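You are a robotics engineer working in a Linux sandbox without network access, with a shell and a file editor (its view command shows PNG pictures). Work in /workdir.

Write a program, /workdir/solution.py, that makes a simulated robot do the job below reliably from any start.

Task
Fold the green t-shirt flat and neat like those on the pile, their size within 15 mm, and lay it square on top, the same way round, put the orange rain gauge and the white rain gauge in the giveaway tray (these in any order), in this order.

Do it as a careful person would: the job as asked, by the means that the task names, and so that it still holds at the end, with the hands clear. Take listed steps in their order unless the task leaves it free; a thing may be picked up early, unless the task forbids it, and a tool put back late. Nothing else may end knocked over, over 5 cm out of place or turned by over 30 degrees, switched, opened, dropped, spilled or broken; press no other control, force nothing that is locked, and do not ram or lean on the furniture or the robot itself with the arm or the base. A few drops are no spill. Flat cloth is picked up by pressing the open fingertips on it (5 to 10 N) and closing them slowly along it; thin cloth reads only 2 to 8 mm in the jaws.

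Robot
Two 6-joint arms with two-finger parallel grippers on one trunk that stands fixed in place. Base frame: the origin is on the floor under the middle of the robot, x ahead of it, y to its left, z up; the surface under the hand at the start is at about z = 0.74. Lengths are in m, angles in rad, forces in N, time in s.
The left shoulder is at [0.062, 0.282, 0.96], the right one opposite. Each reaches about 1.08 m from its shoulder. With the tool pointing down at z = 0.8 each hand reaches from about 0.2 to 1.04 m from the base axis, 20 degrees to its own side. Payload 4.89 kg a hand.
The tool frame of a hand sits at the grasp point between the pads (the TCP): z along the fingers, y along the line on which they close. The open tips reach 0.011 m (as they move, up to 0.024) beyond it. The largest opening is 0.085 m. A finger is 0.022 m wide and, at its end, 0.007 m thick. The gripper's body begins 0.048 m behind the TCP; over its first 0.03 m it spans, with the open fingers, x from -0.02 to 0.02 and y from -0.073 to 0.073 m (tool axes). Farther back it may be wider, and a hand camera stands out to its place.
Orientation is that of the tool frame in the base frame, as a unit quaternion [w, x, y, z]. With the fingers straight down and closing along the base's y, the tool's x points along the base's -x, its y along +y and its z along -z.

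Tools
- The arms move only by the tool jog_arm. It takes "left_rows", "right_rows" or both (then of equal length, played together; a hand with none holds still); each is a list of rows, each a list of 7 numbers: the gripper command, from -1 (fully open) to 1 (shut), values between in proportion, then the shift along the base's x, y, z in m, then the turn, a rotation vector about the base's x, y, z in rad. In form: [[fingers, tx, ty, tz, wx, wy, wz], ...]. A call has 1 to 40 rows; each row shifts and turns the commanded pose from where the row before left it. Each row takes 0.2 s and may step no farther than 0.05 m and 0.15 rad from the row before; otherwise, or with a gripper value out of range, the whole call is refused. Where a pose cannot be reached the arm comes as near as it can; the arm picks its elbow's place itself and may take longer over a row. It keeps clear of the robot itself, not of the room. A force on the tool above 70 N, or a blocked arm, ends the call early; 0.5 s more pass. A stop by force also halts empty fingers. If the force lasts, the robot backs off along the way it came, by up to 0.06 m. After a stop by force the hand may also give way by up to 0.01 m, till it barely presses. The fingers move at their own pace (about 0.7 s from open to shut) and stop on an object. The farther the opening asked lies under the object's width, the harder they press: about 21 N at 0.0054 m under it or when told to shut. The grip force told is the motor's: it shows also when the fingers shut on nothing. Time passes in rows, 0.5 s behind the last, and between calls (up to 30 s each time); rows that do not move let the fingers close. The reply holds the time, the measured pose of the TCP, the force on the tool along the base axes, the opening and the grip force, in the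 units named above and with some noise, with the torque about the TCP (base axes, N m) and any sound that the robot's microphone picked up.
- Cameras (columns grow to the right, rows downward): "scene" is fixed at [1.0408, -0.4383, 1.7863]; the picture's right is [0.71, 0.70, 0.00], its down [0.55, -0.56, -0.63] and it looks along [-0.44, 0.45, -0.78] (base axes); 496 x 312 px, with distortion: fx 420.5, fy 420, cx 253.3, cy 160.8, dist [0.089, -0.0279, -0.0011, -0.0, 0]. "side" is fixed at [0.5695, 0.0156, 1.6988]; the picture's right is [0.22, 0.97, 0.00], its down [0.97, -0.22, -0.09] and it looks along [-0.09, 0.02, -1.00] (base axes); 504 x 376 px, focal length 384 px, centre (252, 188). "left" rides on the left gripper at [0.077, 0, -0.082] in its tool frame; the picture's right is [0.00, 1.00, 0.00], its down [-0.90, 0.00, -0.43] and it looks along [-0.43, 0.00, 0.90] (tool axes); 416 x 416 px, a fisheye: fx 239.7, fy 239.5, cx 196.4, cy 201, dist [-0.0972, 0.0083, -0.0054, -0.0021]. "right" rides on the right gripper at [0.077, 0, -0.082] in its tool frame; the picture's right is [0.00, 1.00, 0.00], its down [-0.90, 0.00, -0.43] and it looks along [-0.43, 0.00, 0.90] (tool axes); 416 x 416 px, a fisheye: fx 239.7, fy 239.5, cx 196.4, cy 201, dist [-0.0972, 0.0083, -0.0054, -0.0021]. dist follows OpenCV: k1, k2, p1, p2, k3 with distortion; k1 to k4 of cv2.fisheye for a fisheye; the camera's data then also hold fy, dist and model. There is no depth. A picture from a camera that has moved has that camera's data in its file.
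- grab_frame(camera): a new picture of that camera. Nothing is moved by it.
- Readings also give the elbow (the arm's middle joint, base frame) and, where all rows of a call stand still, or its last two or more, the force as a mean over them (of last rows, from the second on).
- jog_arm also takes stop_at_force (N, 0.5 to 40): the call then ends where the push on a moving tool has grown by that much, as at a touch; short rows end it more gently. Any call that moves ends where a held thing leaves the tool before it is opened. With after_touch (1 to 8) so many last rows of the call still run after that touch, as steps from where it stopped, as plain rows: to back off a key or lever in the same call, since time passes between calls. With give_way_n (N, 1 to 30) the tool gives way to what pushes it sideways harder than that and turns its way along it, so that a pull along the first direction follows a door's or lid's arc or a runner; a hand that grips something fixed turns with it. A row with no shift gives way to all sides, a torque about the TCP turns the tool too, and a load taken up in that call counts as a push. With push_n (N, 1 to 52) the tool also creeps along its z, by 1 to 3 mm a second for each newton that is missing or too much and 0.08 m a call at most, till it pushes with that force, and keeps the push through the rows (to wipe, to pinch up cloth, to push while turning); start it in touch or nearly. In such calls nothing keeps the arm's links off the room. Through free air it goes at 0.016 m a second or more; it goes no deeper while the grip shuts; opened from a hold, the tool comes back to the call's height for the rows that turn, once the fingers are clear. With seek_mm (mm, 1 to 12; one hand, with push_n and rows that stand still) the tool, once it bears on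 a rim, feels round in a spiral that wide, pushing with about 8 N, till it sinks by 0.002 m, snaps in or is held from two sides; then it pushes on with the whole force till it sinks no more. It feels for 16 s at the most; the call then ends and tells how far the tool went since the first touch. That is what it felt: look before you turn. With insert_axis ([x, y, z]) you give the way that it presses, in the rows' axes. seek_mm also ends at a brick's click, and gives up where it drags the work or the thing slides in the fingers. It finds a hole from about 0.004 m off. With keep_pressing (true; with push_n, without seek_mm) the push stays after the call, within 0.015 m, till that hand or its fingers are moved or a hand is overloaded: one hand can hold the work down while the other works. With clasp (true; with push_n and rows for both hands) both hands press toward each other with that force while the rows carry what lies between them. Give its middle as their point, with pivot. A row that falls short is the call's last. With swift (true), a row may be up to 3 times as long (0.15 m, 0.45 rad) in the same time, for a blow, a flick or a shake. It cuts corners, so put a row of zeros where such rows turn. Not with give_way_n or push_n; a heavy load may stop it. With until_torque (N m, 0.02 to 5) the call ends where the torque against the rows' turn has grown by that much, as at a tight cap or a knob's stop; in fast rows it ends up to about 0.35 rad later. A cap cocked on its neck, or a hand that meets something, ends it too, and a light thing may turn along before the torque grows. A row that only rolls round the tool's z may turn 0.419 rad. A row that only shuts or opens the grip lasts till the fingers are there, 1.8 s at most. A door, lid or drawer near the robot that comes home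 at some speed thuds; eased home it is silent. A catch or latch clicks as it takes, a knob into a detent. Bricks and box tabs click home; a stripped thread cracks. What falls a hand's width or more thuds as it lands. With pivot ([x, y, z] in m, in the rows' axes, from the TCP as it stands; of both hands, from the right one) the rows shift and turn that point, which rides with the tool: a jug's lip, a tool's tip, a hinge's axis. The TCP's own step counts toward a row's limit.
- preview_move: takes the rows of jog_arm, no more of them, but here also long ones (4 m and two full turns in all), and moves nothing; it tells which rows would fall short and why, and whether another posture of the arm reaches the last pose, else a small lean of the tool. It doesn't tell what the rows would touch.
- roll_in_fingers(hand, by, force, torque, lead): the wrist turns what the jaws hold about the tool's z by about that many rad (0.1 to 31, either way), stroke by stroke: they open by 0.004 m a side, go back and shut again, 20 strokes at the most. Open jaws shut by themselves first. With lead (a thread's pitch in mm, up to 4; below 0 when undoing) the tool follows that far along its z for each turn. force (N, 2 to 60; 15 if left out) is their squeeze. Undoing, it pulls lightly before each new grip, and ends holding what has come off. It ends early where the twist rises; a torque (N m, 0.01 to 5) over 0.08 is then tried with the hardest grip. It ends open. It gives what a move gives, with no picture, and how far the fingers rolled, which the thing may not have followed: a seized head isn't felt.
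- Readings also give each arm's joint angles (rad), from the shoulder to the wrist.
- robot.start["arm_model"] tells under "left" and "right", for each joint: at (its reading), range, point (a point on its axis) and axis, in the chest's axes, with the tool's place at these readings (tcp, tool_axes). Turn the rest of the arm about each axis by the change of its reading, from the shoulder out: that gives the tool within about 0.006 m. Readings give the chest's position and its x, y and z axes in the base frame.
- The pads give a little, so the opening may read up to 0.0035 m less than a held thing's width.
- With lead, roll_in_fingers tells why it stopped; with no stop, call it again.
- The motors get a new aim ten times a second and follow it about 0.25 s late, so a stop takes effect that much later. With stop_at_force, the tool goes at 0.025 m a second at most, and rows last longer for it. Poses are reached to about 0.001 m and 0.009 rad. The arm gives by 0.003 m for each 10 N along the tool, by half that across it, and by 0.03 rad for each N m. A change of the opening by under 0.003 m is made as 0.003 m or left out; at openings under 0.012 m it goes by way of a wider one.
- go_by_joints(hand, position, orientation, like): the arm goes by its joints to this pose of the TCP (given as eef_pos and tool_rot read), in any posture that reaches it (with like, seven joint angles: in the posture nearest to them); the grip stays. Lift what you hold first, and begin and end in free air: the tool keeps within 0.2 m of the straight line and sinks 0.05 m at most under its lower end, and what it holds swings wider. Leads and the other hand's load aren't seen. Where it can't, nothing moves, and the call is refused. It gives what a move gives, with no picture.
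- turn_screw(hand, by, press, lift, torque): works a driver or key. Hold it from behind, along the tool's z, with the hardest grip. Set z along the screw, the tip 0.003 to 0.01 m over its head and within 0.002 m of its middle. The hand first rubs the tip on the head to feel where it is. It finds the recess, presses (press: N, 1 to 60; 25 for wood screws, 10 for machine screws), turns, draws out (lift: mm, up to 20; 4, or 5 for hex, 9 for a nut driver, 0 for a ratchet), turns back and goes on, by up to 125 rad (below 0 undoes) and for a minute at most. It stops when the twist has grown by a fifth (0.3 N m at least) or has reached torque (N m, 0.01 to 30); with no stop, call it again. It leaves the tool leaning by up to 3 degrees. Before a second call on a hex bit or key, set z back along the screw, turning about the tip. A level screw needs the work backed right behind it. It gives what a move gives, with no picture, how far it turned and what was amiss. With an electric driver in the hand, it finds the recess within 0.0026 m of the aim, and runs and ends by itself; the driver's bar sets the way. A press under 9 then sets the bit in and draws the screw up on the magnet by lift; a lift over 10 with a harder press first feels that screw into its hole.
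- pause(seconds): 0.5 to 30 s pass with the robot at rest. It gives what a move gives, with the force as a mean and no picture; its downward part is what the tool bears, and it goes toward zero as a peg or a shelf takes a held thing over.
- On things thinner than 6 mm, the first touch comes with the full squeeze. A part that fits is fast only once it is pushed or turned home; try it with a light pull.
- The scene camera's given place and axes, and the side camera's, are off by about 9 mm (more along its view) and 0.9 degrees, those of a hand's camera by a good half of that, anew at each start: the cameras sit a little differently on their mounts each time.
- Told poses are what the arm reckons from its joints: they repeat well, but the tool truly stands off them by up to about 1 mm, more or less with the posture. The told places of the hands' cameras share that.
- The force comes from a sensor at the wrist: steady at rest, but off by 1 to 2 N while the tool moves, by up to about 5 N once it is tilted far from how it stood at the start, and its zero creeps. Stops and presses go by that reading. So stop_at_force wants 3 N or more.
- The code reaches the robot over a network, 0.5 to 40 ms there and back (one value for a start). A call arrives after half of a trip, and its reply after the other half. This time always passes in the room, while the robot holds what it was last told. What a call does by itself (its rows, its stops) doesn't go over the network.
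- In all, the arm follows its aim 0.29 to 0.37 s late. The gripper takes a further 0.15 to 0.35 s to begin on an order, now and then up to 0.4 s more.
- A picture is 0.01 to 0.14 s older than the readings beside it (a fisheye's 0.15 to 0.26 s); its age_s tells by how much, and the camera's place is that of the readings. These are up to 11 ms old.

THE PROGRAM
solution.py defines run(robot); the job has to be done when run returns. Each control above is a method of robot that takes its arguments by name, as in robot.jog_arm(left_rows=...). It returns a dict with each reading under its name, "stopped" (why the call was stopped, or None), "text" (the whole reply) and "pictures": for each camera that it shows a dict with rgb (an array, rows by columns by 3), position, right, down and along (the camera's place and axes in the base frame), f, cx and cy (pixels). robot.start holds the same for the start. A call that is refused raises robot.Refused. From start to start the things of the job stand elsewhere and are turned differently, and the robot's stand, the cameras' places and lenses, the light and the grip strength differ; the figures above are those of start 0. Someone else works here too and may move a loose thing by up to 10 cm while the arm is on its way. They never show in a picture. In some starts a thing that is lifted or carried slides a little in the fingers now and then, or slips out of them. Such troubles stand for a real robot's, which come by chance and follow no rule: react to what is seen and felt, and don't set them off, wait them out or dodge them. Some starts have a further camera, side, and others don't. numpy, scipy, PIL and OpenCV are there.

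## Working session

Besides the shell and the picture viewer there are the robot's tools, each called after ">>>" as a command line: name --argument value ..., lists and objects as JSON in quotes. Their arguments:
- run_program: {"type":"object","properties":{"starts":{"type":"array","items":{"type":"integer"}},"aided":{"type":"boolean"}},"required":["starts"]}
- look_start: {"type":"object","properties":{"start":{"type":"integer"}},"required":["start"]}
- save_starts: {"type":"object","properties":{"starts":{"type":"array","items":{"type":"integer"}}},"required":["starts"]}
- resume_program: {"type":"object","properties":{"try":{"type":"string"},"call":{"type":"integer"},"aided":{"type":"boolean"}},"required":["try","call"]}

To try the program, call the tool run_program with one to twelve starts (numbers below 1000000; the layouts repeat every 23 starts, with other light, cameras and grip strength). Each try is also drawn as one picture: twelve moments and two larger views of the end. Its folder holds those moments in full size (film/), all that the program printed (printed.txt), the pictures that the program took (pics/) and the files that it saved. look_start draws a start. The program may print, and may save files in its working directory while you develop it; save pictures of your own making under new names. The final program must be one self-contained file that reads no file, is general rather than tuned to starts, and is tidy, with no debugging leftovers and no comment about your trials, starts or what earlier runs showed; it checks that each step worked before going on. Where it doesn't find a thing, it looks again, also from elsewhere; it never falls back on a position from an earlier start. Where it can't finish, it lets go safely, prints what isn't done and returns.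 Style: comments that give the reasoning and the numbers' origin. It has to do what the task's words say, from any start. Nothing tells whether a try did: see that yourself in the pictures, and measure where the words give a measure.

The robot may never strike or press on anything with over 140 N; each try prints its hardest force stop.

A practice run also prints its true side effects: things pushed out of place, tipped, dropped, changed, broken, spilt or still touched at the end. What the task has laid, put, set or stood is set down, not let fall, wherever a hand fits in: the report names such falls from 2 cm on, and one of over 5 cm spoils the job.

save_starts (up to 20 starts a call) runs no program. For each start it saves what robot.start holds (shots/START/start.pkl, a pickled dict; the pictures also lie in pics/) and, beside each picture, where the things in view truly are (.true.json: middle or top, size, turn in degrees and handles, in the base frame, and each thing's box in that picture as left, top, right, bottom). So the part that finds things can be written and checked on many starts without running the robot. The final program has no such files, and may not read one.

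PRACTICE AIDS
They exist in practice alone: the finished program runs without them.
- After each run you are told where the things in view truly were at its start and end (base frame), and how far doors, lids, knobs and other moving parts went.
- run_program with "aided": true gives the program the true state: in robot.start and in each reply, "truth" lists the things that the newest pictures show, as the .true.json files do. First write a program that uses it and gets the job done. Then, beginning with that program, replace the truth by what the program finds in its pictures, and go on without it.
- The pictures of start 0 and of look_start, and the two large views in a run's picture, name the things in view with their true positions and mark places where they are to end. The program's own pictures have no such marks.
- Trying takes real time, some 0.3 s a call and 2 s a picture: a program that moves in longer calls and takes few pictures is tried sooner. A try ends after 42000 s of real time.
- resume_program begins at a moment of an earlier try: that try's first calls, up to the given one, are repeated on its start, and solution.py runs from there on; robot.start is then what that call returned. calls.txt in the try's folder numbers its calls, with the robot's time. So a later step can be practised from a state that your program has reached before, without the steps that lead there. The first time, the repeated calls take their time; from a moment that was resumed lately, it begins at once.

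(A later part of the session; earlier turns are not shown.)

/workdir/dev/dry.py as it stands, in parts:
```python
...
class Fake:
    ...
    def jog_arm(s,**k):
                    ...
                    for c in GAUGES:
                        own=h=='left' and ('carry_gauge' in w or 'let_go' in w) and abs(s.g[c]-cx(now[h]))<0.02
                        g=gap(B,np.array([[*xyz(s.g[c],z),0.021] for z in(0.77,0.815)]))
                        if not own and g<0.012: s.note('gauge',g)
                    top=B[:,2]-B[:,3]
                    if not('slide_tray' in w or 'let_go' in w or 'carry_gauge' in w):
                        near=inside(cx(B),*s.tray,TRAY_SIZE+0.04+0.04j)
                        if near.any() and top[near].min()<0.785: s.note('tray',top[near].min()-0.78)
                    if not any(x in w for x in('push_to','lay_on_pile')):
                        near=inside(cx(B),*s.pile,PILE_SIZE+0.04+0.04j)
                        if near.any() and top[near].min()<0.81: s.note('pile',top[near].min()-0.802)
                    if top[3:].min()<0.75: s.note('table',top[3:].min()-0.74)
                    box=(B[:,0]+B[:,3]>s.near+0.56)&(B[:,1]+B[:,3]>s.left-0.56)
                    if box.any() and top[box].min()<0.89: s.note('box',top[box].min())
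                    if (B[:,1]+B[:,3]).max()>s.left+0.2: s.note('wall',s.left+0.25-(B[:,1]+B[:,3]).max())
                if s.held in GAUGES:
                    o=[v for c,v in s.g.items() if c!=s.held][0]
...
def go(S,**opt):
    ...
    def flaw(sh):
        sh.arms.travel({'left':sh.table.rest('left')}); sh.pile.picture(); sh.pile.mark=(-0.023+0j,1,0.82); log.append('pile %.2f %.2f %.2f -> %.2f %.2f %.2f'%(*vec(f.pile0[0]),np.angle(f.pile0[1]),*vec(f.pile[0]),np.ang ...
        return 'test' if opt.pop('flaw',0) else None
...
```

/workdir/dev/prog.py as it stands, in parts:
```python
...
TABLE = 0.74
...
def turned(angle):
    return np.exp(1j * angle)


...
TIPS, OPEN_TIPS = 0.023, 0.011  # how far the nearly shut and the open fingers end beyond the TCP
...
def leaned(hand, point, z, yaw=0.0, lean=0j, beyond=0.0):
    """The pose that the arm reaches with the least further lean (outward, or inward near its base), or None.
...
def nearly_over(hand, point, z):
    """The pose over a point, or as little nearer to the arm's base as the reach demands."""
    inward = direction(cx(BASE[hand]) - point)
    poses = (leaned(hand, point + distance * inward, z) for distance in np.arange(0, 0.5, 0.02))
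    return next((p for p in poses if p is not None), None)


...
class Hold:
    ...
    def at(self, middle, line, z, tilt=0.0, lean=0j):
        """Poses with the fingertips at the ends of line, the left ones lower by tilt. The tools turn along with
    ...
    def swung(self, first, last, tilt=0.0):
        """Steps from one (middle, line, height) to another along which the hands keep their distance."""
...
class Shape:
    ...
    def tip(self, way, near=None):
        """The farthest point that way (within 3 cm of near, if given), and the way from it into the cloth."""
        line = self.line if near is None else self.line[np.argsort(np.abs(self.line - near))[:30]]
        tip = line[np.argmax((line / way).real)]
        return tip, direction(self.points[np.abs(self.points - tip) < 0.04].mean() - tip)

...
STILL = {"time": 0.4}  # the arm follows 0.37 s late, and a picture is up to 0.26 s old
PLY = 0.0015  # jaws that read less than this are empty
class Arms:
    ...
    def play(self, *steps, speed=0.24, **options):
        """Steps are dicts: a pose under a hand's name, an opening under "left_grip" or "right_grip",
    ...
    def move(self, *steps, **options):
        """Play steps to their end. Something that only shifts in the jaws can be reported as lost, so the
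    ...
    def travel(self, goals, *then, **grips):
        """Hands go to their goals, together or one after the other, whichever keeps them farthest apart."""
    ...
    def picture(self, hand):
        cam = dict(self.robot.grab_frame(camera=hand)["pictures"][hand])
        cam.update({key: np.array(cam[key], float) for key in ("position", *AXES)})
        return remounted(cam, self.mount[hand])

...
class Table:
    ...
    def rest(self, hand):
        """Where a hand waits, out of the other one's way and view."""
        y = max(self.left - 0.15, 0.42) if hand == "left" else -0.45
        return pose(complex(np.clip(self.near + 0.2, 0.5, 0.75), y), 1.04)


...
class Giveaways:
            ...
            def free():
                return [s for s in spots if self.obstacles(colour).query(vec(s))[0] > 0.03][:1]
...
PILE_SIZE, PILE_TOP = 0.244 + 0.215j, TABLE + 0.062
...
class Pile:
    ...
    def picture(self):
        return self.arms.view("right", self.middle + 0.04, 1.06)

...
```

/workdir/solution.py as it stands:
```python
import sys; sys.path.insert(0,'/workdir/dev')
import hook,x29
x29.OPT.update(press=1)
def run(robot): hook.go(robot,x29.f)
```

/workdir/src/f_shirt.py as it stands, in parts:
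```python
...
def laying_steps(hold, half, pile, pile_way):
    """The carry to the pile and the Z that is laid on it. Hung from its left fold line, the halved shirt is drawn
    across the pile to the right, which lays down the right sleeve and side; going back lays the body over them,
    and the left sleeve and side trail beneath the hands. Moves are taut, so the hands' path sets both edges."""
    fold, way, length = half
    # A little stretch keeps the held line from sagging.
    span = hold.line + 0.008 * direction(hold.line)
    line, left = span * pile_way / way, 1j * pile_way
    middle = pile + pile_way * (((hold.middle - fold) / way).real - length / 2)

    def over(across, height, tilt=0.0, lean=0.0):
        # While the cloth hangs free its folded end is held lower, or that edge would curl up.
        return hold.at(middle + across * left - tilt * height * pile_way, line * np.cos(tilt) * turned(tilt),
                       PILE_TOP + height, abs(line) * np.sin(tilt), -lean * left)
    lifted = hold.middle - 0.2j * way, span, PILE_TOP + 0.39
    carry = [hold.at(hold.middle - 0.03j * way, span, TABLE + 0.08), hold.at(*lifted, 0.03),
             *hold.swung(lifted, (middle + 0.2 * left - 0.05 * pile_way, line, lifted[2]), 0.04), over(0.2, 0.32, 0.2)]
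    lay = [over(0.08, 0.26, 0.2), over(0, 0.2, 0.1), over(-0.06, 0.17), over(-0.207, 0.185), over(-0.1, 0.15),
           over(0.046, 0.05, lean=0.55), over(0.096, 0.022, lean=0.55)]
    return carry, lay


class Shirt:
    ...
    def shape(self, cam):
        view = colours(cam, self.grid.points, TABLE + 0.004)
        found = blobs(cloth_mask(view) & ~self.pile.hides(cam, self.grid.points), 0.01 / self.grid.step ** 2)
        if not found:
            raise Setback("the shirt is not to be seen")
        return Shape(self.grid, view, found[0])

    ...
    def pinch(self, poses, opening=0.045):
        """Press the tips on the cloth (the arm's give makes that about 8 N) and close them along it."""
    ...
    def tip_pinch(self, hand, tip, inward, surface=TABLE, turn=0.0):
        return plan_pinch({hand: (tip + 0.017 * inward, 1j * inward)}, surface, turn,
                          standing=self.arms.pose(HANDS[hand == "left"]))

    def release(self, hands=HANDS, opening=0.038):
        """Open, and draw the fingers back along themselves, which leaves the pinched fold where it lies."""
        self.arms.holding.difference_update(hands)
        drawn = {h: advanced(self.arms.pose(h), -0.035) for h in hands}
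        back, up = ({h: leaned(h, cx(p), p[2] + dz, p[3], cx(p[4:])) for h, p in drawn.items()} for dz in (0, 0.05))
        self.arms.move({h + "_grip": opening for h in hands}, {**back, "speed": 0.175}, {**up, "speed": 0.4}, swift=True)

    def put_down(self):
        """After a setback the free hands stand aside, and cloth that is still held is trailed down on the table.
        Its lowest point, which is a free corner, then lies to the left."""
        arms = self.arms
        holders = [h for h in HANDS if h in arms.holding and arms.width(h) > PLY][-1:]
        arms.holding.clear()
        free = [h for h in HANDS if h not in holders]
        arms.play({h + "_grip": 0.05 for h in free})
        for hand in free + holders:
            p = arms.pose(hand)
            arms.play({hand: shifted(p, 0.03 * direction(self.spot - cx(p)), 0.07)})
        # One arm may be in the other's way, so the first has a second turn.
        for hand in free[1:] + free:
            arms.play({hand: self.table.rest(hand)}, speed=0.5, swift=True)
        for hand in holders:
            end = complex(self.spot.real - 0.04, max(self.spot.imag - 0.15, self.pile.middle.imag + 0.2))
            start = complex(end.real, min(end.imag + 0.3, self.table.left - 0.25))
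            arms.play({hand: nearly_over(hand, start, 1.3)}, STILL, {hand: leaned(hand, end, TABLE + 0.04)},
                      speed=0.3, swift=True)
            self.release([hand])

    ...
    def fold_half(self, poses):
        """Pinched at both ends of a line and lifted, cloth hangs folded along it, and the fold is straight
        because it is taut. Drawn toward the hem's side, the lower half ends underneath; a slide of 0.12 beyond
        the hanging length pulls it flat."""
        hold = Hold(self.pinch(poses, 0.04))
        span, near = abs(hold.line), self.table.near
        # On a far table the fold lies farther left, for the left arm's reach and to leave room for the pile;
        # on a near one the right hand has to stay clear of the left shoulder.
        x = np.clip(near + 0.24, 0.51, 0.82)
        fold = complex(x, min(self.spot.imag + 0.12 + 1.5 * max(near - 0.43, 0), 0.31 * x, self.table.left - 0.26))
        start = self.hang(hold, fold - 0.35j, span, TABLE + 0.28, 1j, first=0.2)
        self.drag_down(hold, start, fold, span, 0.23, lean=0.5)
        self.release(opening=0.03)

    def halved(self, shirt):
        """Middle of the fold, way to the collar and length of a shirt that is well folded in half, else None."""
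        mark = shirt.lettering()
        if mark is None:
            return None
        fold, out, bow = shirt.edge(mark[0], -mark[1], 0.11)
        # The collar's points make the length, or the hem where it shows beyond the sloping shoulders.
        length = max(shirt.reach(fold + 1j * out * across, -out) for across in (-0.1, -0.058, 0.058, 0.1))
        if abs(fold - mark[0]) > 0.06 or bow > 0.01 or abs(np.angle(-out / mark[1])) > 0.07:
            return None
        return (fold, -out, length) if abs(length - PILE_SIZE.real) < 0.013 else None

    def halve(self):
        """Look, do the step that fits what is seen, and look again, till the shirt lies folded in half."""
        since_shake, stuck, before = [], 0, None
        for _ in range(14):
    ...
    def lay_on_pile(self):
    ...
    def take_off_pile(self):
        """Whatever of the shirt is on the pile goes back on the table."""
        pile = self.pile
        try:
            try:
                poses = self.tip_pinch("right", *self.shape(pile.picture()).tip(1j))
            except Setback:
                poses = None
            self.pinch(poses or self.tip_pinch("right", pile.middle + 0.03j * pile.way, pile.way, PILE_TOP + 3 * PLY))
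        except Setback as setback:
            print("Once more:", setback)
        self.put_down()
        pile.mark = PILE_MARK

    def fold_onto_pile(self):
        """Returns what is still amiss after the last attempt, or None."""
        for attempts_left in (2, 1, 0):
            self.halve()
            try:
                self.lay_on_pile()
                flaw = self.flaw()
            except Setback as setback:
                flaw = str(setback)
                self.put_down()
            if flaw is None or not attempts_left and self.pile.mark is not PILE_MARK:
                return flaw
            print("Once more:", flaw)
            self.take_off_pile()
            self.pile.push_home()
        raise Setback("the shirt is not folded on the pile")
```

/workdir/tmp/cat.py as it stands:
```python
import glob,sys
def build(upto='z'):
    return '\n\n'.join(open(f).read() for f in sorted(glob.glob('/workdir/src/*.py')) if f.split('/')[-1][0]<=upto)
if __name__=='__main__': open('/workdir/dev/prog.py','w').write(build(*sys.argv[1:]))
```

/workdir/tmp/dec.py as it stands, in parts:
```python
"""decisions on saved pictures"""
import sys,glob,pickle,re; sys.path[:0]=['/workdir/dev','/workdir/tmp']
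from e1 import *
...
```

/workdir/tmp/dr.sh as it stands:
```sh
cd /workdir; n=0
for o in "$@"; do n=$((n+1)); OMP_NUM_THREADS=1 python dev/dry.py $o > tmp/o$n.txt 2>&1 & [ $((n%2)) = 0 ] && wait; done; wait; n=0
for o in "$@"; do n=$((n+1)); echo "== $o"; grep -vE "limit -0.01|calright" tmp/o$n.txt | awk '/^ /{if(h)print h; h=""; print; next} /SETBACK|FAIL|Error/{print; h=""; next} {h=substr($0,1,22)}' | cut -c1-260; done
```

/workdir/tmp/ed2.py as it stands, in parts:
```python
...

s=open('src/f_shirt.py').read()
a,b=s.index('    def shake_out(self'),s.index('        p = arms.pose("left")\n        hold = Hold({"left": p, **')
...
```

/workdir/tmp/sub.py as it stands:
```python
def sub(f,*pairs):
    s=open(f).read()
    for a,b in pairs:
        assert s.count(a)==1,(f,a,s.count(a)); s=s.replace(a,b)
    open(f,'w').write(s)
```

```bash
cd /workdir && cat src/d_things.py
```

```text
# ---------------------------------------------------------------------------------------------------------
# The table

class Table:
    """The table's near edge and left end, and the part of it on which the shirt is worked."""

    def __init__(self, arms):
        self.arms = arms
        cams = self.overview(0.48, 1.25)
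        # The table is brighter than the floor. The robot's own beam makes such an edge too, but nearer.
        xs = np.arange(0.14, 0.8, 0.003)
        jumps = sum(brightness_steps(cam, 1j * np.linspace(-0.5, 0.3, 81), 1, xs) for cam in cams)
        self.near = xs[(jumps == ndimage.maximum_filter1d(jumps, 9)) & (jumps > 0.5 * jumps.max())].max()
        self.cams = self.overview(self.near + 0.33, 1.2)
        ys, line = np.arange(0.3, 1.0, 0.003), self.near + np.linspace(0.03, 0.5, 48)
        jumps_left = sum(np.abs(brightness_steps(cam, line, 1j, ys)) for cam in (cams[0], self.cams[0]))
        self.left = ys[np.argmax(jumps_left)]
        if min(jumps.max(), jumps_left.max()) < 0.03:
            raise Setback("the table's edges are not to be seen")
        self.far = self.near + 0.55  # boxes stand behind this
        # Things are set aside from this corner on; nearer than 0.29 they would be under the left arm's base.
        self.corner = complex(max(self.near, 0.29), self.left)

    def overview(self, x, z):
        self.arms.travel({h: leaned(h, complex(x, y), z) for h, y in zip(HANDS, (0.25, -0.45))}, STILL)
        return [self.arms.picture(h) for h in HANDS]

    def grid(self, right, left, step):
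        return Grid(complex(self.near - 0.05, right), complex(self.far, left), step)

    def lookouts(self, hand, last):
        """Places to look from: where the thing was last seen, then others across that hand's side of the table."""
        ys = self.left - np.array([0.35, 0.6, 0.1]) if hand == "left" else (-0.55, -0.3, -0.8, -0.05)
        return [last] * (last is not None) + [complex(self.near + dx, y) for y in ys for dx in (0.2, 0.38)]

    def rest(self, hand):
        """Where a hand waits, out of the other one's way and view."""
        y = max(self.left - 0.15, 0.42) if hand == "left" else -0.45
        return pose(complex(np.clip(self.near + 0.2, 0.5, 0.75), y), 1.04)


# ---------------------------------------------------------------------------------------------------------
# The gauges and the tray: the left hand's work

GAUGE_GRIP = TABLE + 0.08
# Places for a foot in the tray, from its middle: two that are clear of the walls and of each other, and the corners.
SLOTS = np.array([0.037, -0.037, 0.046 + 0.03j, 0.046 - 0.03j, -0.046 + 0.03j, -0.046 - 0.03j])


class Giveaways:
    def __init__(self, arms, table, cloth):
        self.arms, self.table, self.cloth = arms, table, cloth
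        self.area = table.grid(table.left - 0.8, table.left + 0.03, 0.004)
        self.places = {colour: find_gauge(table.cams[0], colour, self.area.points) for colour in GAUGES}
        self.tray, self.home, self.load = find_tray(table.cams[0], self.area), None, {}

    def locate_gauge(self, colour):
        """Whatever is sighted from afar is confirmed from close by, or from the side if something stands before it."""
        for lookout in self.table.lookouts("left", self.places[colour]):
            place = lookout
            # From a little in front of the gauge its foot shows under the mouth.
            for offset in (-0.05, -0.05, 0.03 - 0.11j):
                seen = find_gauge(self.arms.view("left", place + offset, 1.0), colour, self.area.points)
                if seen and abs(seen - place) < 0.03:
                    self.places[colour] = seen
                    return seen
                place = seen or place
                if place == lookout:
                    break
        raise Setback(f"the {colour} gauge is not to be seen standing")

    def locate_tray(self):
        for lookout in self.table.lookouts("left", self.tray and self.tray[0]):
            for _ in range(2):
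                # Only from right above is the tray's outline that of its rim.
                cam = self.arms.view("left", lookout + 0.06, 1.02)
                tray = find_tray(cam, around(lookout, 0.3, 0.002))
                if tray is None:
                    break
                if abs(tray[0] - lookout) < 0.04:
                    self.tray, self.load = tray, tray_load(cam, *tray)
                    self.places.update({colour: points.mean() for colour, points in self.load.items()})
                    return tray
                lookout = tray[0]
        raise Setback("the tray is not to be seen")

    def calibrate(self):
        for colour in GAUGES * 2:
            def find(cam, near):
                return find_gauge(cam, colour, around(near, 0.03, 0.003).points)
            if self.arms.calibrate("left", self.locate_gauge(colour), TABLE + FOOT_TOP, find):
                return
        raise Setback("the left camera could not be aligned")

    def others(self, moved):
        return [place for colour, place in self.places.items() if colour != moved and place]

    def obstacles(self, moved):
        """Points on everything but the thing that is moved; a gauge counts wide enough to keep the fingers off it."""
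        points = [self.cloth] + [place + 0.035 * np.r_[0, turned(np.arange(0, 6.2, 0.4))] for place in self.others(moved)]
        if moved != "tray":
            points.append(self.area.points[inside(self.area.points, *self.tray, TRAY_SIZE)])
        return cKDTree(vec(np.concatenate(points)))

    def route(self, start, goals, obstacles, clearance):
        """The best way along the table to one of the goals, with one bend: (bend, goal)."""
        bends = self.area.points[::8, ::8].ravel()
        bends = bends[(bends.real > self.table.near + 0.05) & (bends.real < self.table.far - clearance)
                      & (bends.imag < self.table.left - 0.05) & (np.abs(bends - cx(BASE["left"])) < 0.92)]
        shares, best = np.linspace(0, 1, 25)[:, None], []
        for goal in goals:
            via = np.append(bends, (start + goal) / 2)
            points = np.vstack([start + shares * (via - start), via + shares * (goal - via)])
            crowding = np.maximum(clearance - obstacles.query(vec(points))[0], 0)
            costs = np.abs(via - start) + np.abs(goal - via) + 100 * crowding.max(0) + 10 * crowding.sum(0)
            best.append((costs.min(), via[np.argmin(costs)], goal))
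        return min(best, key=lambda route: route[0])[1:]

    def hand_room(self, p, moved):
        """The room between the hand in that pose and the gauges that stay."""
        tubes = [[*xyz(place, GAUGE_GRIP), 0.022] for place in self.others(moved)]
        return gap(limbs("left", p), np.array(tubes)) if tubes else 1.0

    def gauge_grip(self, colour, path, long_way):
        """Yaws at each point of a path, and the lean, with which the hand can carry a gauge along it. The lean is
        about the closing line and stays the same, so the pads lie along the tube and the gauge stays upright.
        In the tray the fingers close across it, since the other gauge is beside them along it."""
        options = []
        for first in np.arange(-1.6, 1.7, 0.4):
            for last in [first, 0] if long_way is None else [np.angle(long_way), np.angle(-long_way)]:
                yaws = np.linspace(first, last, len(path))
                for lean in (0, 0.15, 0.3, 0.45):
                    poses = [pose(point, GAUGE_GRIP, yaw, lean * turned(yaw)) for point, yaw in zip(path, yaws)]
                    if all(reachable("left", shifted(p, dz=dz)) for p in poses for dz in (0, 0.07)):
                        across = min((abs(place - path[0] - side * 0.04j * turned(first))
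                                      for place in self.others(colour) for side in (1, -1)), default=1)
                        options.append((abs(first) + abs(last) + 5 * lean + 100 * max(0.065 - across, 0), poses))
                        break
        if not options:
            raise Setback(f"the {colour} gauge is out of reach")
        return min(options, key=lambda option: option[0])[1]

    def carry_gauge(self, colour, goals, slot=None):
        """Carry a gauge just above the table, where a slip does no harm, to one of the goals; from there it is
        lifted over the tray's wall if it has a slot to go to."""
        arms, place = self.arms, self.locate_gauge(colour)
        for _ in range(4):
            path = [place, *self.route(place, goals, self.obstacles(colour), 0.036)] + [slot] * (slot is not None)
            poses = self.gauge_grip(colour, path, slot and self.tray[1])
            over = shifted(poses[0], dz=0.07)
            arms.travel({"left": leaned("left", place, 0.96, over[3], cx(over[4:]))}, {"left": over}, STILL, left_grip=0.075)
            # A last look from close by, in case the gauge was moved meanwhile.
            seen = find_gauge(arms.picture("left"), colour, around(place, 0.15, 0.004).points) or self.locate_gauge(colour)
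            place, moved = seen, abs(seen - place) > 0.005
            self.places[colour] = place
            if not moved:
                break
        if moved or arms.touches({"left": shifted(poses[0], place - path[0])}):
            raise Setback(f"the fingers did not get round the {colour} gauge")
        arms.move({"left_grip": 0})
        if not 0.03 < arms.width("left") < 0.05:
            raise Setback(f"the fingers missed the {colour} gauge")
        arms.holding.add("left")
        low = [{"left": shifted(p, dz=0.008)} for p in poses[:3]]
        high = [{"left": shifted(p, dz=TRAY_RIM - TABLE + 0.011)} for p in poses]
        self.places[colour] = None
        arms.move(*low, *(high[2:] if slot else ()), speed=0.2)
        arms.touches({"left": shifted(poses[-1], dz=-0.002)})
        if arms.pose("left")[2] > GAUGE_GRIP + 0.032:
            arms.move(*high[::-1], speed=0.2)
            raise Setback(f"the {colour} gauge came down on the tray's wall")
        self.let_go()
        self.places[colour] = path[-1]

    def let_go(self):
        """Set down what is still held, open, and go up."""
        arms = self.arms
        if "left" in arms.holding and arms.width("left") > 0.03 and arms.pose("left")[2] > GAUGE_GRIP + 0.005:
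            arms.touches({"left": shifted(arms.pose("left"), dz=GAUGE_GRIP - 0.002 - arms.pose("left")[2])})
        arms.holding.clear()
        arms.play({"left_grip": min(arms.width("left") + 0.033, MAX_OPENING)})
        arms.play({"left": arms.raised("left", max(0.95 - arms.pose("left")[2], 0))})

    def until(self, done, step, failure):
        """Repeat a step until a look shows that it is done."""
        for tries_left in range(7, -1, -1):
            try:
                if done():
                    return
                if tries_left:
                    step()
            except Setback as setback:
                print("Once more:", setback)
                self.let_go()
        raise Setback(failure)

    def slide_tray(self, goal, goal_way):
        """Pinch a wall and slide the tray. Its home is where it is first taken from."""
        arms, (middle, way) = self.arms, self.tray
        turn = np.angle((goal_way / way) ** 2) / 2
        path = [middle, *self.route(middle, [goal], self.obstacles("tray"), 0.1)]
        options = []
        for wall in (TRAY_SIZE.real / 2 - 0.002) * np.array([1, -1, 0.81j, -0.81j]):
            for yaw in (np.angle(1j * wall * way), np.angle(-1j * wall * way)):
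                poses = [pose(point + wall * way * turned(k * turn), TRAY_RIM - 0.002, yaw + k * turn)
                         for point, k in zip(path, (0, 1, 1))]
                if all(reachable("left", shifted(p, dz=dz)) for p in poses for dz in (0, 0.08)):
                    # Pulled by its leading wall, the tray follows without twisting in the fingers.
                    room = min(self.hand_room(p, "tray") for p in poses)
                    options.append((0.2 * abs(yaw) - direction(wall * way / (goal - middle)).real
                                    + 100 * max(0.025 - room, 0), poses))
        if not options:
            raise Setback("the tray is out of reach")
        poses = min(options, key=lambda option: option[0])[1]
        arms.travel({"left": leaned("left", cx(poses[0]), 0.95, poses[0][3])}, {"left": shifted(poses[0], dz=0.04)},
                    left_grip=0.035)
        if arms.touches({"left": poses[0]}):
            raise Setback("the fingers did not get round the tray's wall")
        arms.holding.add("left")
        arms.move({"left_grip": 0})
        self.home = self.home or self.tray
        arms.move(*[{"left": shifted(p, dz=0.001)} for p in poses[1:]], {"left": poses[2]}, speed=0.2)
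        self.tray = goal, goal_way
        self.let_go()

    def tray_at(self, goal, goal_way):
        middle, way = self.locate_tray()
        return abs(middle - goal) < 0.015 and abs(np.angle((way / goal_way) ** 2)) < 0.3

    def set_aside(self):
        """Gauges and tray go to the table's left end, the tray in the near corner."""
        self.calibrate()
        self.locate_tray()
        spots = self.table.corner - 0.045j + np.array([0.23, 0.305, 0.38])
        for colour in sorted(GAUGES, key=lambda colour: -self.locate_gauge(colour).imag):
            def free():
                return [s for s in spots if self.obstacles(colour).query(vec(s))[0] > 0.03][:1]
            self.until(lambda: np.abs(self.locate_gauge(colour) - spots).min() < 0.02,
                       lambda: self.carry_gauge(colour, free()), f"the {colour} gauge could not be set aside")
        goal = self.table.corner + 0.085 - 0.065j, 1j ** round(np.angle(self.tray[1]) / (np.pi / 2))
        self.until(lambda: self.tray_at(*goal), lambda: self.slide_tray(*goal), "the tray could not be set aside")
        self.cloth = self.cloth[:0]

    def restore_tray(self):
        if self.home:
            for colour in GAUGES:
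                with suppress(Setback):
                    self.locate_gauge(colour)
            self.until(lambda: self.tray_at(*self.home), lambda: self.slide_tray(*self.home),
                       "the tray is not back in its place")

    def put_in_tray(self, colour):
        """Into a free slot; of two, into the one that the other gauge will not have to pass."""
        middle, way = self.tray

        def worth(slot):
            room = min((np.abs(points - middle - way * slot).min() for points in self.load.values()), default=1)
            return min(room, 0.03), not slot.imag, sum(abs(middle + way * slot - place) for place in self.others(colour))
        slot = max(SLOTS, key=worth)
        # Before the tray's wall, with 14 mm to spare for the foot.
        gates = middle + way * np.array([slot.real + 0.103j, slot.real - 0.103j, 0.118 * np.sign(slot.real)])
        self.carry_gauge(colour, gates[gates.real > self.table.near + 0.03], middle + way * slot)

    def fill_tray(self):
        """Each look into the tray tells what is still missing; after a setback the other gauge has its turn."""
        turns = cycle(GAUGES)

        def full():
            self.locate_tray()
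            return len(self.load) == len(GAUGES)
        self.until(full, lambda: self.put_in_tray(next(colour for colour in turns if colour not in self.load)),
                   "not both gauges are in the tray")
```

```bash
cd /workdir && mkdir -p old/src029 && cp src/*.py old/src029/ && cat tmp/sub.py && cat > tmp/e30.py <<'EOF'
import sys; sys.path.insert(0,'/workdir/tmp')
from sub import sub
sub('src/f_shirt.py',
('''    line, left = span * pile_way / way, 1j * pile_way
    middle = pile + pile_way * (((hold.middle - fold) / way).real - length / 2)

    def over(across, height, tilt=0.0, lean=0.0):
        # While the cloth hangs free its folded end is held lower, or that edge would curl up.
        return hold.at(middle + across * left - tilt * height * pile_way, line * np.cos(tilt) * turned(tilt),
                       PILE_TOP + height, abs(line) * np.sin(tilt), -lean * left)
    lifted = hold.middle - 0.2j * way, span, PILE_TOP + 0.39
    carry = [hold.at(hold.middle - 0.03j * way, span, TABLE + 0.08), hold.at(*lifted, 0.03),
             *hold.swung(lifted, (middle + 0.2 * left - 0.05 * pile_way, line, lifted[2]), 0.04), over(0.2, 0.32, 0.2)]
    lay = [over(0.08, 0.26, 0.2), over(0, 0.2, 0.1), over(-0.06, 0.17), over(-0.207, 0.185), over(-0.1, 0.15),
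           over(0.046, 0.05, lean=0.55), over(0.096, 0.022, lean=0.55)]
''','''    own, left = span / way, 1j * pile_way
    middle = pile + pile_way * (((hold.middle - fold) / way).real - length / 2 + 0.003)

    def over(across, height, slope, tilt=0.0, lean=0.0):
        # One pinch is a little farther out on the cloth, so it has to be farther along the cloth's slope too.
        line = pile_way * complex(own.real, own.imag * np.cos(slope))
        # While the cloth hangs free its folded end is held lower (tilt), or that edge would curl up.
        return hold.at(middle + across * left - tilt * height * pile_way, line * np.cos(tilt) * turned(tilt),
                       PILE_TOP + height, abs(span) * np.sin(tilt) - own.imag * np.sin(slope), -lean * left)
    lifted = hold.middle - 0.2j * way, span, PILE_TOP + 0.39
    beside = middle + 0.2 * left - 0.05 * pile_way, own * pile_way, lifted[2]
    carry = [hold.at(hold.middle - 0.03j * way, span, TABLE + 0.08), hold.at(*lifted, 0.03),
             *hold.swung(lifted, beside, 0.04), over(0.197, 0.32, 1.57, 0.2)]
    lay = [over(0.077, 0.26, 1.7, 0.2), over(-0.003, 0.2, 1.9, 0.1), over(-0.063, 0.17, 2), over(-0.21, 0.185, 2),
           over(-0.103, 0.15, 1.57), over(0.043, 0.05, 0.3, lean=0.55), over(0.093, 0.022, 0, lean=0.55)]
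'''),
('''    def put_down(self):
        """After a setback the free hands stand aside, and cloth that is still held is trailed down on the table.
        Its lowest point, which is a free corner, then lies to the left."""''',
'''    def put_down(self, depth=0.56):
        """After a setback the free hands stand aside, and cloth that is still held, hanging that deep, is trailed
        down on the table. Its lowest point, which is a free corner, then lies to the left."""'''),
('''            arms.play({hand: nearly_over(hand, start, 1.3)}, STILL, {hand: leaned(hand, end, TABLE + 0.04)},
                      speed=0.3, swift=True)
''','''            arms.play(*[{hand: nearly_over(hand, start, z)} for z in (1.3, TABLE + depth)], STILL,
                      {hand: leaned(hand, end, TABLE + 0.04)}, speed=0.3, swift=True)
'''),
('''        self.release(opening=0.03)

    def flaw(self):
        """What is amiss with the shirt on the pile, or None; the pile is from now on known by the shirt's drop."""
        pile, z = self.pile, PILE_TOP + 0.02
        self.arms.travel({"left": self.table.rest("left")})
''','''        self.release(opening=0.03)
        self.arms.travel({"left": self.table.rest("left")})

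    def pat_down(self):
        """The folds at the sides stand up as loose rolls till the open fingertips have pressed them."""
        arms, pile = self.arms, self.pile
        for spot in pile.middle + pile.way * np.array([0.03 - 0.088j, -0.06 - 0.088j, -0.06 + 0.088j]):
            def over(height):
                return {"right": leaned("right", spot, PILE_TOP + height, np.angle(1j * pile.way), beyond=OPEN_TIPS)}
            arms.travel(over(0.09), over(0.045), right_grip=0.06)
            arms.play(over(0.005), stop_at_force=18)
            arms.move(over(0.09))

    def flaw(self):
        """What is amiss with the shirt on the pile, or None; the pile is from now on known by the shirt's drop."""
        pile, z = self.pile, PILE_TOP + 0.02
'''),
('''        pile = self.pile
        try:
            try:
                poses = self.tip_pinch("right", *self.shape(pile.picture()).tip(1j))
            except Setback:
                poses = None
            self.pinch(poses or self.tip_pinch("right", pile.middle + 0.03j * pile.way, pile.way, PILE_TOP + 3 * PLY))
        except Setback as setback:
            print("Once more:", setback)
        self.put_down()
''','''        pile, overhang = self.pile, None
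        with suppress(Setback):
            overhang = self.tip_pinch("right", *self.shape(pile.picture()).tip(1j))
        try:
            # Taken by its right side, the folded shirt lets its left sleeve hang free.
            self.pinch(overhang or self.tip_pinch("right", pile.middle - (0.02 + 0.07j) * pile.way, pile.way,
                                                  PILE_TOP + 3 * PLY))
        except Setback as setback:
            print("Once more:", setback)
        self.put_down(0.56 if overhang else 0.38)
'''),
('''                self.lay_on_pile()
                flaw''','''                self.lay_on_pile()
                self.pat_down()
                flaw'''),
)
sub('dev/dry.py',("('push_to','lay_on_pile')):","('push_to','lay_on_pile','pat_down')):"),("sh.arms.travel({'left':sh.table.rest('left')}); sh.pile.picture()","sh.pile.picture()"))
EOF
python tmp/e30.py && python tmp/cat.py && time bash tmp/dr.sh "" "flaw=1 again=1"
```

```text
def sub(f,*pairs):
    s=open(f).read()
    for a,b in pairs:
        assert s.count(a)==1,(f,a,s.count(a)); s=s.replace(a,b)
    open(f,'w').write(s)
== 
10 | 0.2 | OK | t=217 
       gap 0.022 halve:1402>fold_half:1373>release:1203
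20 | 0.6 | OK | t=231 
       gap 0.021 halve:1402>fold_half:1373>release:1203
== flaw=1 again=1
2 | 0.55 | OK | t=416 
       pile -0.075 take_off_pile:1506>pinch:1186>travel:647
5 | 0.6 | OK | t=409 c
       pile 0.005 take_off_pile:1506>pinch:1186>travel:647
10 | 0.2 | OK | t=355 
       gap 0.022 halve:1402>fold_half:1373>release:1203
17 | 0.25 | OK | t=407
       pile -0.0 take_off_pile:1506>pinch:1186>travel:647
19 | 0.65 | OK | t=422
       pile -0.075 take_off_pile:1506>pinch:1186>travel:647
20 | 0.6 | OK | t=387 
       gap 0.021 halve:1402>fold_half:1373>release:1203
22 | 0.55 | OK | t=417
       pile -0.075 take_off_pile:1506>pinch:1186>travel:647
real	2m33.171s
user	3m57.473s
sys	0m1.370s
```

```bash
cd /workdir && printf "import sys; sys.path.insert(0,'/workdir/dev')\nimport hook\ndef run(robot): hook.go(robot,clock=750,retry=1,snap=1)\n" > solution.py
```

```text
(no output)
```

>>> run_program --starts '[97,98,102,104,109,111]' --aided true

```text
start 97: the program ran to its end; ended at 349 s after 231 calls; force stops 0; side effects: none; picture: runs/030_start97/film.png
truly, at the start (base frame, m): green t-shirt middle [0.924, -0.192, 0.766], its own corners (two of the hem, then the upper outer ends) [[0.865, -0.201, 0.746], [0.901, -0.162, 0.742], [0.925, -0.227, 0.741], [0.957, -0.05, 0.747]], the middle of its top edge [0.972, -0.164, 0.742], 20% lying open; orange rain gauge middle [0.752, 0.37, 0.788], turned -165.0 degrees; giveaway tray top [0.766, 0.077, 0.744], turned -77.0 degrees; white rain gauge middle [0.922, 0.323, 0.788], turned -155.0 degrees
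truly, at the end (base frame, m): green t-shirt middle [0.931, -0.563, 0.813], its own corners (two of the hem, then the upper outer ends) [[1.034, -0.519, 0.805], [1.01, -0.584, 0.804], [0.966, -0.529, 0.803], [0.964, -0.582, 0.808]], the middle of its top edge [1.061, -0.56, 0.803], 30% lying open; orange rain gauge middle [0.776, 0.04, 0.792], turned 119.0 degrees; giveaway tray top [0.766, 0.077, 0.744], turned -77.0 degrees; white rain gauge middle [0.759, 0.114, 0.792], turned 128.0 degrees; folded green t-shirt middle [0.928, -0.56, 0.792], turned -93.0 degrees; folded green t-shirt middle [0.932, -0.557, 0.771], turned -91.0 degrees; folded green t-shirt middle [0.929, -0.564, 0.75], turned -93.0 degrees; giveaway tray middle [0.766, 0.077, 0.76], turned -77.0 degrees

start 98: the program ran to its end; ended at 333 s after 213 calls; force stops 0; side effects: none; picture: runs/030_start98/film.png
truly, at the start (base frame, m): green t-shirt middle [0.551, -0.252, 0.766], its own corners (two of the hem, then the upper outer ends) [[0.492, -0.261, 0.746], [0.528, -0.222, 0.742], [0.552, -0.287, 0.741], [0.584, -0.11, 0.747]], the middle of its top edge [0.599, -0.224, 0.742], 20% lying open; orange rain gauge middle [0.674, -0.049, 0.788], turned 91.0 degrees; giveaway tray top [0.452, 0.109, 0.744], turned -96.0 degrees; white rain gauge middle [0.619, 0.255, 0.788], turned 57.0 degrees; giveaway tray middle [0.452, 0.109, 0.76], turned -96.0 degrees; folded green t-shirt middle [0.483, -0.556, 0.792], turned -97.0 degrees; brochure box middle [0.895, 0.32, 0.785], turned -86.0 degrees; folded green t-shirt middle [0.487, -0.556, 0.771], turned -96.0 degrees; sticker box middle [0.895, 0.1, 0.765], turned -97.0 degrees; folded green t-shirt middle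 [0.481, -0.563, 0.75], turned -98.0 degrees
truly, at the end (base frame, m): green t-shirt middle [0.481, -0.562, 0.812], its own corners (two of the hem, then the upper outer ends) [[0.619, -0.5, 0.803], [0.535, -0.591, 0.81], [0.501, -0.532, 0.803], [0.518, -0.588, 0.809]], the middle of its top edge [0.609, -0.571, 0.807], 30% lying open; orange rain gauge middle [0.45, 0.069, 0.792], turned 175.0 degrees; giveaway tray top [0.454, 0.108, 0.744], turned -96.0 degrees; white rain gauge middle [0.458, 0.145, 0.792], turned 141.0 degrees; folded green t-shirt middle [0.491, -0.56, 0.792], turned -96.0 degrees; folded green t-shirt middle [0.496, -0.559, 0.771], turned -95.0 degrees; folded green t-shirt middle [0.491, -0.565, 0.75], turned -97.0 degrees; giveaway tray middle [0.454, 0.108, 0.76], turned -96.0 degrees

start 102: the program ran to its end; ended at 460 s after 278 calls; force stops 0; side effects: none; picture: runs/030_start102/film.png
truly, at the start (base frame, m): green t-shirt middle [0.453, 0.086, 0.766], its own corners (two of the hem, then the upper outer ends) [[0.405, 0.051, 0.746], [0.419, 0.102, 0.742], [0.47, 0.056, 0.741], [0.416, 0.228, 0.747]], the middle of its top edge [0.482, 0.133, 0.742], 20% lying open; orange rain gauge middle [0.525, 0.214, 0.788], turned -180.0 degrees; giveaway tray top [0.353, 0.317, 0.744], turned -111.0 degrees; white rain gauge middle [0.644, 0.336, 0.788], turned -29.0 degrees; brochure box middle [0.845, 0.57, 0.785], turned -86.0 degrees; sticker box middle [0.845, 0.35, 0.765], turned -97.0 degrees; giveaway tray middle [0.353, 0.317, 0.76], turned -111.0 degrees; folded green t-shirt middle [0.469, -0.315, 0.792], turned -69.0 degrees; folded green t-shirt middle [0.472, -0.309, 0.771], turned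 -68.0 degrees
truly, at the end (base frame, m): green t-shirt middle [0.468, -0.316, 0.811], its own corners (two of the hem, then the upper outer ends) [[0.55, -0.225, 0.804], [0.558, -0.3, 0.804], [0.484, -0.275, 0.803], [0.509, -0.327, 0.81]], the middle of its top edge [0.582, -0.261, 0.806], 31% lying open; orange rain gauge middle [0.341, 0.284, 0.792], turned -111.0 degrees; giveaway tray top [0.354, 0.317, 0.744], turned -111.0 degrees; white rain gauge middle [0.368, 0.353, 0.792], turned 38.0 degrees; folded green t-shirt middle [0.472, -0.313, 0.792], turned -68.0 degrees; folded green t-shirt middle [0.475, -0.307, 0.771], turned -67.0 degrees; folded green t-shirt middle [0.474, -0.312, 0.75], turned -69.0 degrees; brochure box middle [0.845, 0.57, 0.785], turned -86.0 degrees

start 104: the program ran to its end; ended at 649 s after 336 calls; force stops 0; side effects: none; picture: runs/030_start104/film.png
truly, at the start (base frame, m): green t-shirt middle [0.75, -0.275, 0.766], its own corners (two of the hem, then the upper outer ends) [[0.702, -0.309, 0.746], [0.717, -0.258, 0.742], [0.767, -0.305, 0.741], [0.717, -0.133, 0.747]], the middle of its top edge [0.781, -0.229, 0.742], 20% lying open; orange rain gauge middle [0.811, 0.266, 0.788], turned 112.0 degrees; giveaway tray top [0.607, 0.152, 0.744], turned -80.0 degrees; white rain gauge middle [0.776, -0.007, 0.788], turned 111.0 degrees; giveaway tray middle [0.607, 0.152, 0.76], turned -80.0 degrees
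truly, at the end (base frame, m): green t-shirt middle [0.611, -0.778, 0.81], its own corners (two of the hem, then the upper outer ends) [[0.743, -0.704, 0.8], [0.714, -0.788, 0.804], [0.625, -0.742, 0.803], [0.64, -0.803, 0.812]], the middle of its top edge [0.727, -0.778, 0.81], 31% lying open; orange rain gauge middle [0.614, 0.115, 0.792], turned 32.0 degrees; giveaway tray top [0.607, 0.152, 0.744], turned -80.0 degrees; white rain gauge middle [0.601, 0.188, 0.792], turned 30.0 degrees; giveaway tray middle [0.607, 0.152, 0.76], turned -80.0 degrees; folded green t-shirt middle [0.624, -0.776, 0.792], turned -90.0 degrees; folded green t-shirt middle [0.63, -0.772, 0.771], turned -89.0 degrees; folded green t-shirt middle [0.625, -0.779, 0.75], turned -91.0 degrees

start 109: the program ran to its end; ended at 344 s after 227 calls; force stops 0; side effects: none; picture: runs/030_start109/film.png
truly, at the start (base frame, m): green t-shirt middle [0.518, -0.363, 0.766], its own corners (two of the hem, then the upper outer ends) [[0.468, -0.396, 0.746], [0.485, -0.345, 0.742], [0.534, -0.394, 0.741], [0.49, -0.22, 0.747]], the middle of its top edge [0.55, -0.318, 0.742], 20% lying open; orange rain gauge middle [0.696, 0.056, 0.788], turned 91.0 degrees; giveaway tray top [0.415, 0.051, 0.744], turned 144.0 degrees; white rain gauge middle [0.68, 0.145, 0.788], turned -158.0 degrees; brochure box middle [0.895, 0.22, 0.785], turned -86.0 degrees; giveaway tray middle [0.415, 0.051, 0.76], turned 144.0 degrees; sticker box middle [0.895, 0.0, 0.765], turned -97.0 degrees
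truly, at the end (base frame, m): green t-shirt middle [0.56, -0.769, 0.811], its own corners (two of the hem, then the upper outer ends) [[0.704, -0.713, 0.795], [0.652, -0.791, 0.805], [0.582, -0.74, 0.803], [0.583, -0.801, 0.813]], the middle of its top edge [0.678, -0.789, 0.81], 30% lying open; orange rain gauge middle [0.445, 0.031, 0.792], turned 55.0 degrees; giveaway tray top [0.415, 0.051, 0.744], turned 144.0 degrees; white rain gauge middle [0.386, 0.074, 0.792], turned -147.0 degrees; folded green t-shirt middle [0.57, -0.769, 0.792], turned -101.0 degrees; folded green t-shirt middle [0.575, -0.774, 0.771], turned -100.0 degrees; folded green t-shirt middle [0.571, -0.78, 0.75], turned -101.0 degrees

start 111: the program ran to its end; ended at 741 s after 414 calls; force stops 0; side effects: none; picture: runs/030_start111/film.png
truly, at the start (base frame, m): green t-shirt middle [0.951, -0.34, 0.766], its own corners (two of the hem, then the upper outer ends) [[0.909, -0.382, 0.746], [0.916, -0.329, 0.742], [0.973, -0.367, 0.741], [0.894, -0.205, 0.747]], the middle of its top edge [0.974, -0.289, 0.742], 20% lying open; orange rain gauge middle [0.792, 0.138, 0.788], turned -138.0 degrees; giveaway tray top [0.813, -0.059, 0.744], turned 168.0 degrees; white rain gauge middle [0.901, 0.107, 0.788], turned -134.0 degrees
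truly, at the end (base frame, m): green t-shirt middle [0.904, -0.695, 0.811], its own corners (two of the hem, then the upper outer ends) [[0.988, -0.561, 0.79], [1.02, -0.704, 0.804], [0.908, -0.67, 0.803], [0.924, -0.709, 0.807]], the middle of its top edge [1.012, -0.655, 0.811], 32% lying open; orange rain gauge middle [0.778, -0.053, 0.792], turned -168.0 degrees; giveaway tray top [0.813, -0.061, 0.744], turned 168.0 degrees; white rain gauge middle [0.849, -0.068, 0.792], turned -147.0 degrees; folded green t-shirt middle [0.918, -0.689, 0.792], turned -72.0 degrees; folded green t-shirt middle [0.924, -0.684, 0.771], turned -71.0 degrees; folded green t-shirt middle [0.925, -0.689, 0.75], turned -71.0 degrees
```

```bash
cd /workdir; for s in 97 98 102 104 109 111; do echo "=== $s"; grep -E "SETBACK|FLAW|RESULT|OUTLINE|HALF|Once more|Not done|The shirt|CRASH|SOUND" runs/030_start$s/log.txt | cut -c1-250; done
```

```text
=== 97
HALF ok below 0.042 bow 0.0018 skew 0.001 [0.242 0.251 0.25  0.247]
HALF ok below 0.042 bow 0.0018 skew 0.001 [0.242 0.251 0.25  0.247]
HALF ok below 0.042 bow 0.0016 skew 0.002 [0.243 0.25  0.25  0.247]
FLAW None
RESULT laid corners [ 0.112+0.103j -0.108+0.097j -0.1  -0.107j  0.117-0.104j] sides [0.207 0.22  0.204 0.216] own [0.104+0.046j 0.084-0.02j  0.037+0.034j 0.037-0.019j 0.133+0.007j] top 0.834 pile seen True
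OUTLINE x -0.116 0.135 y -0.109 0.117 letters ('-0.067-0.008j', '0.087') mark -0.012-0.004j
RESULT home corners [ 0.118-0.103j  0.113+0.103j -0.108+0.096j -0.099-0.108j] sides [0.217 0.206 0.221 0.205] own [0.104+0.046j 0.083-0.02j  0.036+0.033j 0.037-0.02j  0.133+0.007j] top 0.833 pile seen True
OUTLINE x -0.117 0.134 y -0.109 0.117 letters ('-0.068-0.009j', '0.103') mark -0.012-0.004j
The shirt is on the pile and both gauges are in the tray.
=== 98
HALF ok below 0.041 bow 0.0019 skew -0.002 [0.242 0.25  0.246 0.232]
HALF ok below 0.041 bow 0.0019 skew -0.002 [0.242 0.25  0.246 0.232]
HALF ok below 0.041 bow 0.0017 skew 0.004 [0.241 0.25  0.247 0.232]
FLAW None
RESULT laid corners [ 0.12 +0.11j  -0.113+0.105j -0.126-0.111j  0.098-0.109j] sides [0.22  0.232 0.216 0.224] own [0.122+0.072j 0.048-0.027j 0.008+0.029j 0.03 -0.025j 0.118+0.j   ] top 0.831 pile seen True
OUTLINE x -0.127 0.121 y -0.112 0.114 letters ('-0.079-0.002j', '0.018') mark -0.025-0.001j
RESULT home corners [ 0.119+0.11j  -0.114+0.105j -0.126-0.112j  0.099-0.108j] sides [0.219 0.233 0.217 0.225] own [0.121+0.073j 0.047-0.026j 0.007+0.029j 0.03 -0.025j 0.119+0.001j] top 0.831 pile seen True
OUTLINE x -0.128 0.120 y -0.112 0.115 letters ('-0.080-0.002j', '0.027') mark -0.025-0.001j
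The shirt is on the pile and both gauges are in the tray.
=== 102
SETBACK ('an arm fell short',) __init__>calibrate>travel
HALF ok below 0.038 bow 0.0018 skew -0.001 [0.243 0.245 0.246 0.243]
HALF ok below 0.038 bow 0.0018 skew -0.001 [0.243 0.245 0.246 0.243]
HALF ok below 0.038 bow 0.0018 skew 0.001 [0.243 0.246 0.247 0.243]
FLAW it sticks out
RESULT laid corners [ 0.101-0.104j  0.127+0.087j -0.112+0.096j -0.132-0.106j] sides [0.233 0.193 0.24  0.202] own [0.109+0.034j 0.028-0.j    0.019+0.039j 0.026-0.028j 0.117-0.002j] top 0.833 pile seen True
OUTLINE x -0.149 0.124 y -0.110 0.110 letters ('-0.080-0.009j', '0.005') mark -0.023-0.009j
Once more: it sticks out
SETBACK ('the shirt is not to be seen',) take_off_pile>shape
HALF no below 0.047 bow 0.0340 skew 0.163 [0.203 0.238 0.22  0.199]
HALF ok below 0.039 bow 0.0019 skew 0.000 [0.237 0.247 0.245 0.242]
HALF ok below 0.039 bow 0.0019 skew 0.000 [0.237 0.247 0.245 0.242]
HALF ok below 0.039 bow 0.0020 skew -0.009 [0.236 0.247 0.245 0.241]
FLAW None
RESULT laid corners [ 0.101-0.112j  0.116+0.105j -0.115+0.106j -0.122-0.111j] sides [0.223 0.218 0.231 0.217] own [0.105+0.052j 0.084-0.02j  0.025+0.03j  0.028-0.027j 0.121+0.006j] top 0.827 pile seen True
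OUTLINE x -0.120 0.127 y -0.113 0.115 letters ('-0.073-0.001j', '0.023') mark -0.019-0.000j
RESULT home corners [ 0.102-0.111j  0.116+0.105j -0.115+0.107j -0.122-0.109j] sides [0.224 0.217 0.231 0.216] own [0.105+0.052j 0.085-0.02j  0.025+0.031j 0.029-0.027j 0.121+0.007j] top 0.827 pile seen True
OUTLINE x -0.120 0.127 y -0.112 0.115 letters ('-0.073-0.001j', '0.018') mark -0.019-0.000j
The shirt is on the pile and both gauges are in the tray.
=== 104
HALF ok below 0.040 bow 0.0021 skew 0.004 [0.245 0.25  0.251 0.247]
HALF ok below 0.040 bow 0.0021 skew 0.004 [0.245 0.25  0.251 0.247]
HALF ok below 0.040 bow 0.0015 skew 0.003 [0.244 0.249 0.249 0.246]
FLAW None
RESULT laid corners [ 0.119+0.111j -0.116+0.107j -0.121-0.113j  0.116-0.099j] sides [0.21  0.235 0.22  0.237] own [0.118+0.075j 0.091-0.01j  0.001+0.035j 0.016-0.026j 0.103-0.j   ] top 0.828 pile seen True
OUTLINE x -0.122 0.119 y -0.114 0.113 letters ('-0.082-0.005j', '0.021') mark -0.027-0.004j
RESULT home corners [ 0.115-0.102j  0.121+0.109j -0.115+0.109j -0.124-0.11j ] sides [0.239 0.211 0.236 0.219] own [0.119+0.072j 0.09 -0.012j 0.001+0.034j 0.016-0.027j 0.103-0.002j] top 0.829 pile seen True
OUTLINE x -0.125 0.119 y -0.114 0.112 letters ('-0.084-0.004j', '0.002') mark -0.027-0.004j
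The shirt is on the pile and both gauges are in the tray.
=== 109
HALF ok below 0.040 bow 0.0020 skew -0.024 [0.242 0.244 0.244 0.24 ]
HALF ok below 0.040 bow 0.0020 skew -0.024 [0.242 0.244 0.244 0.24 ]
HALF ok below 0.040 bow 0.0019 skew -0.012 [0.242 0.245 0.246 0.24 ]
FLAW None
RESULT laid corners [ 0.121+0.109j -0.11 +0.105j -0.126-0.109j  0.108-0.101j] sides [0.21  0.231 0.215 0.235] own [0.121+0.079j 0.084-0.007j 0.006+0.032j 0.018-0.029j 0.11 -0.j   ] top 0.828 pile seen True
OUTLINE x -0.127 0.119 y -0.112 0.112 letters ('-0.079+0.002j', '-0.020') mark -0.024+0.000j
RESULT home corners [ 0.12 +0.11j  -0.111+0.105j -0.125-0.111j  0.109-0.1j  ] sides [0.21  0.231 0.216 0.234] own [0.121+0.081j 0.085-0.006j 0.006+0.031j 0.019-0.029j 0.11 +0.001j] top 0.828 pile seen True
OUTLINE x -0.126 0.118 y -0.114 0.112 letters ('-0.079+0.001j', '-0.014') mark -0.024+0.000j
The shirt is on the pile and both gauges are in the tray.
=== 111
SETBACK ('the shirt hung short, so it was not held by a corner',) halve>shake_out>lay_by_diagonal
Once more: the shirt hung short, so it was not held by a corner
HALF ok below 0.039 bow 0.0011 skew 0.010 [0.242 0.241 0.242 0.24 ]
HALF ok below 0.039 bow 0.0011 skew 0.010 [0.242 0.241 0.242 0.24 ]
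HALF ok below 0.039 bow 0.0012 skew 0.009 [0.241 0.24  0.242 0.24 ]
FLAW it sticks out
RESULT laid corners [ 0.124+0.099j -0.119+0.097j -0.132-0.111j  0.095-0.114j] sides [0.215 0.243 0.209 0.227] own [0.106+0.045j 0.027-0.017j 0.017+0.028j 0.019-0.02j  0.111+0.j   ] top 0.832 pile seen True
OUTLINE x -0.147 0.118 y -0.114 0.115 letters ('-0.075-0.001j', '-0.010') mark -0.019-0.003j
Once more: it sticks out
SETBACK ('the shirt is not to be seen',) take_off_pile>shape
HALF no below 0.049 bow 0.0381 skew 0.126 [0.193 0.209 0.209 0.176]
HALF ok below 0.033 bow 0.0021 skew -0.053 [0.24  0.244 0.242 0.227]
HALF ok below 0.033 bow 0.0021 skew -0.053 [0.24  0.244 0.242 0.227]
HALF ok below 0.034 bow 0.0024 skew -0.053 [0.24  0.244 0.241 0.227]
FLAW None
RESULT laid corners [ 0.115+0.125j -0.117+0.1j   -0.122-0.116j  0.108-0.108j] sides [0.234 0.233 0.217 0.23 ] own [ 0.104+0.102j  0.093-0.045j -0.005+0.021j  0.   -0.021j  0.101+0.004j] top 0.832 pile seen True
OUTLINE x -0.124 0.113 y -0.113 0.119 letters ('-0.090+0.003j', '0.020') mark -0.035+0.003j
RESULT home corners [ 0.106-0.11j   0.117+0.123j -0.115+0.103j -0.124-0.114j] sides [0.231 0.233 0.233 0.217] own [ 0.106+0.1j    0.092-0.046j -0.004+0.021j -0.   -0.021j  0.1  +0.003j] top 0.832 pile seen True
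OUTLINE x -0.128 0.110 y -0.113 0.119 letters ('-0.091+0.004j', '-0.008') mark -0.035+0.003j
The shirt is on the pile and both gauges are in the tray.
```

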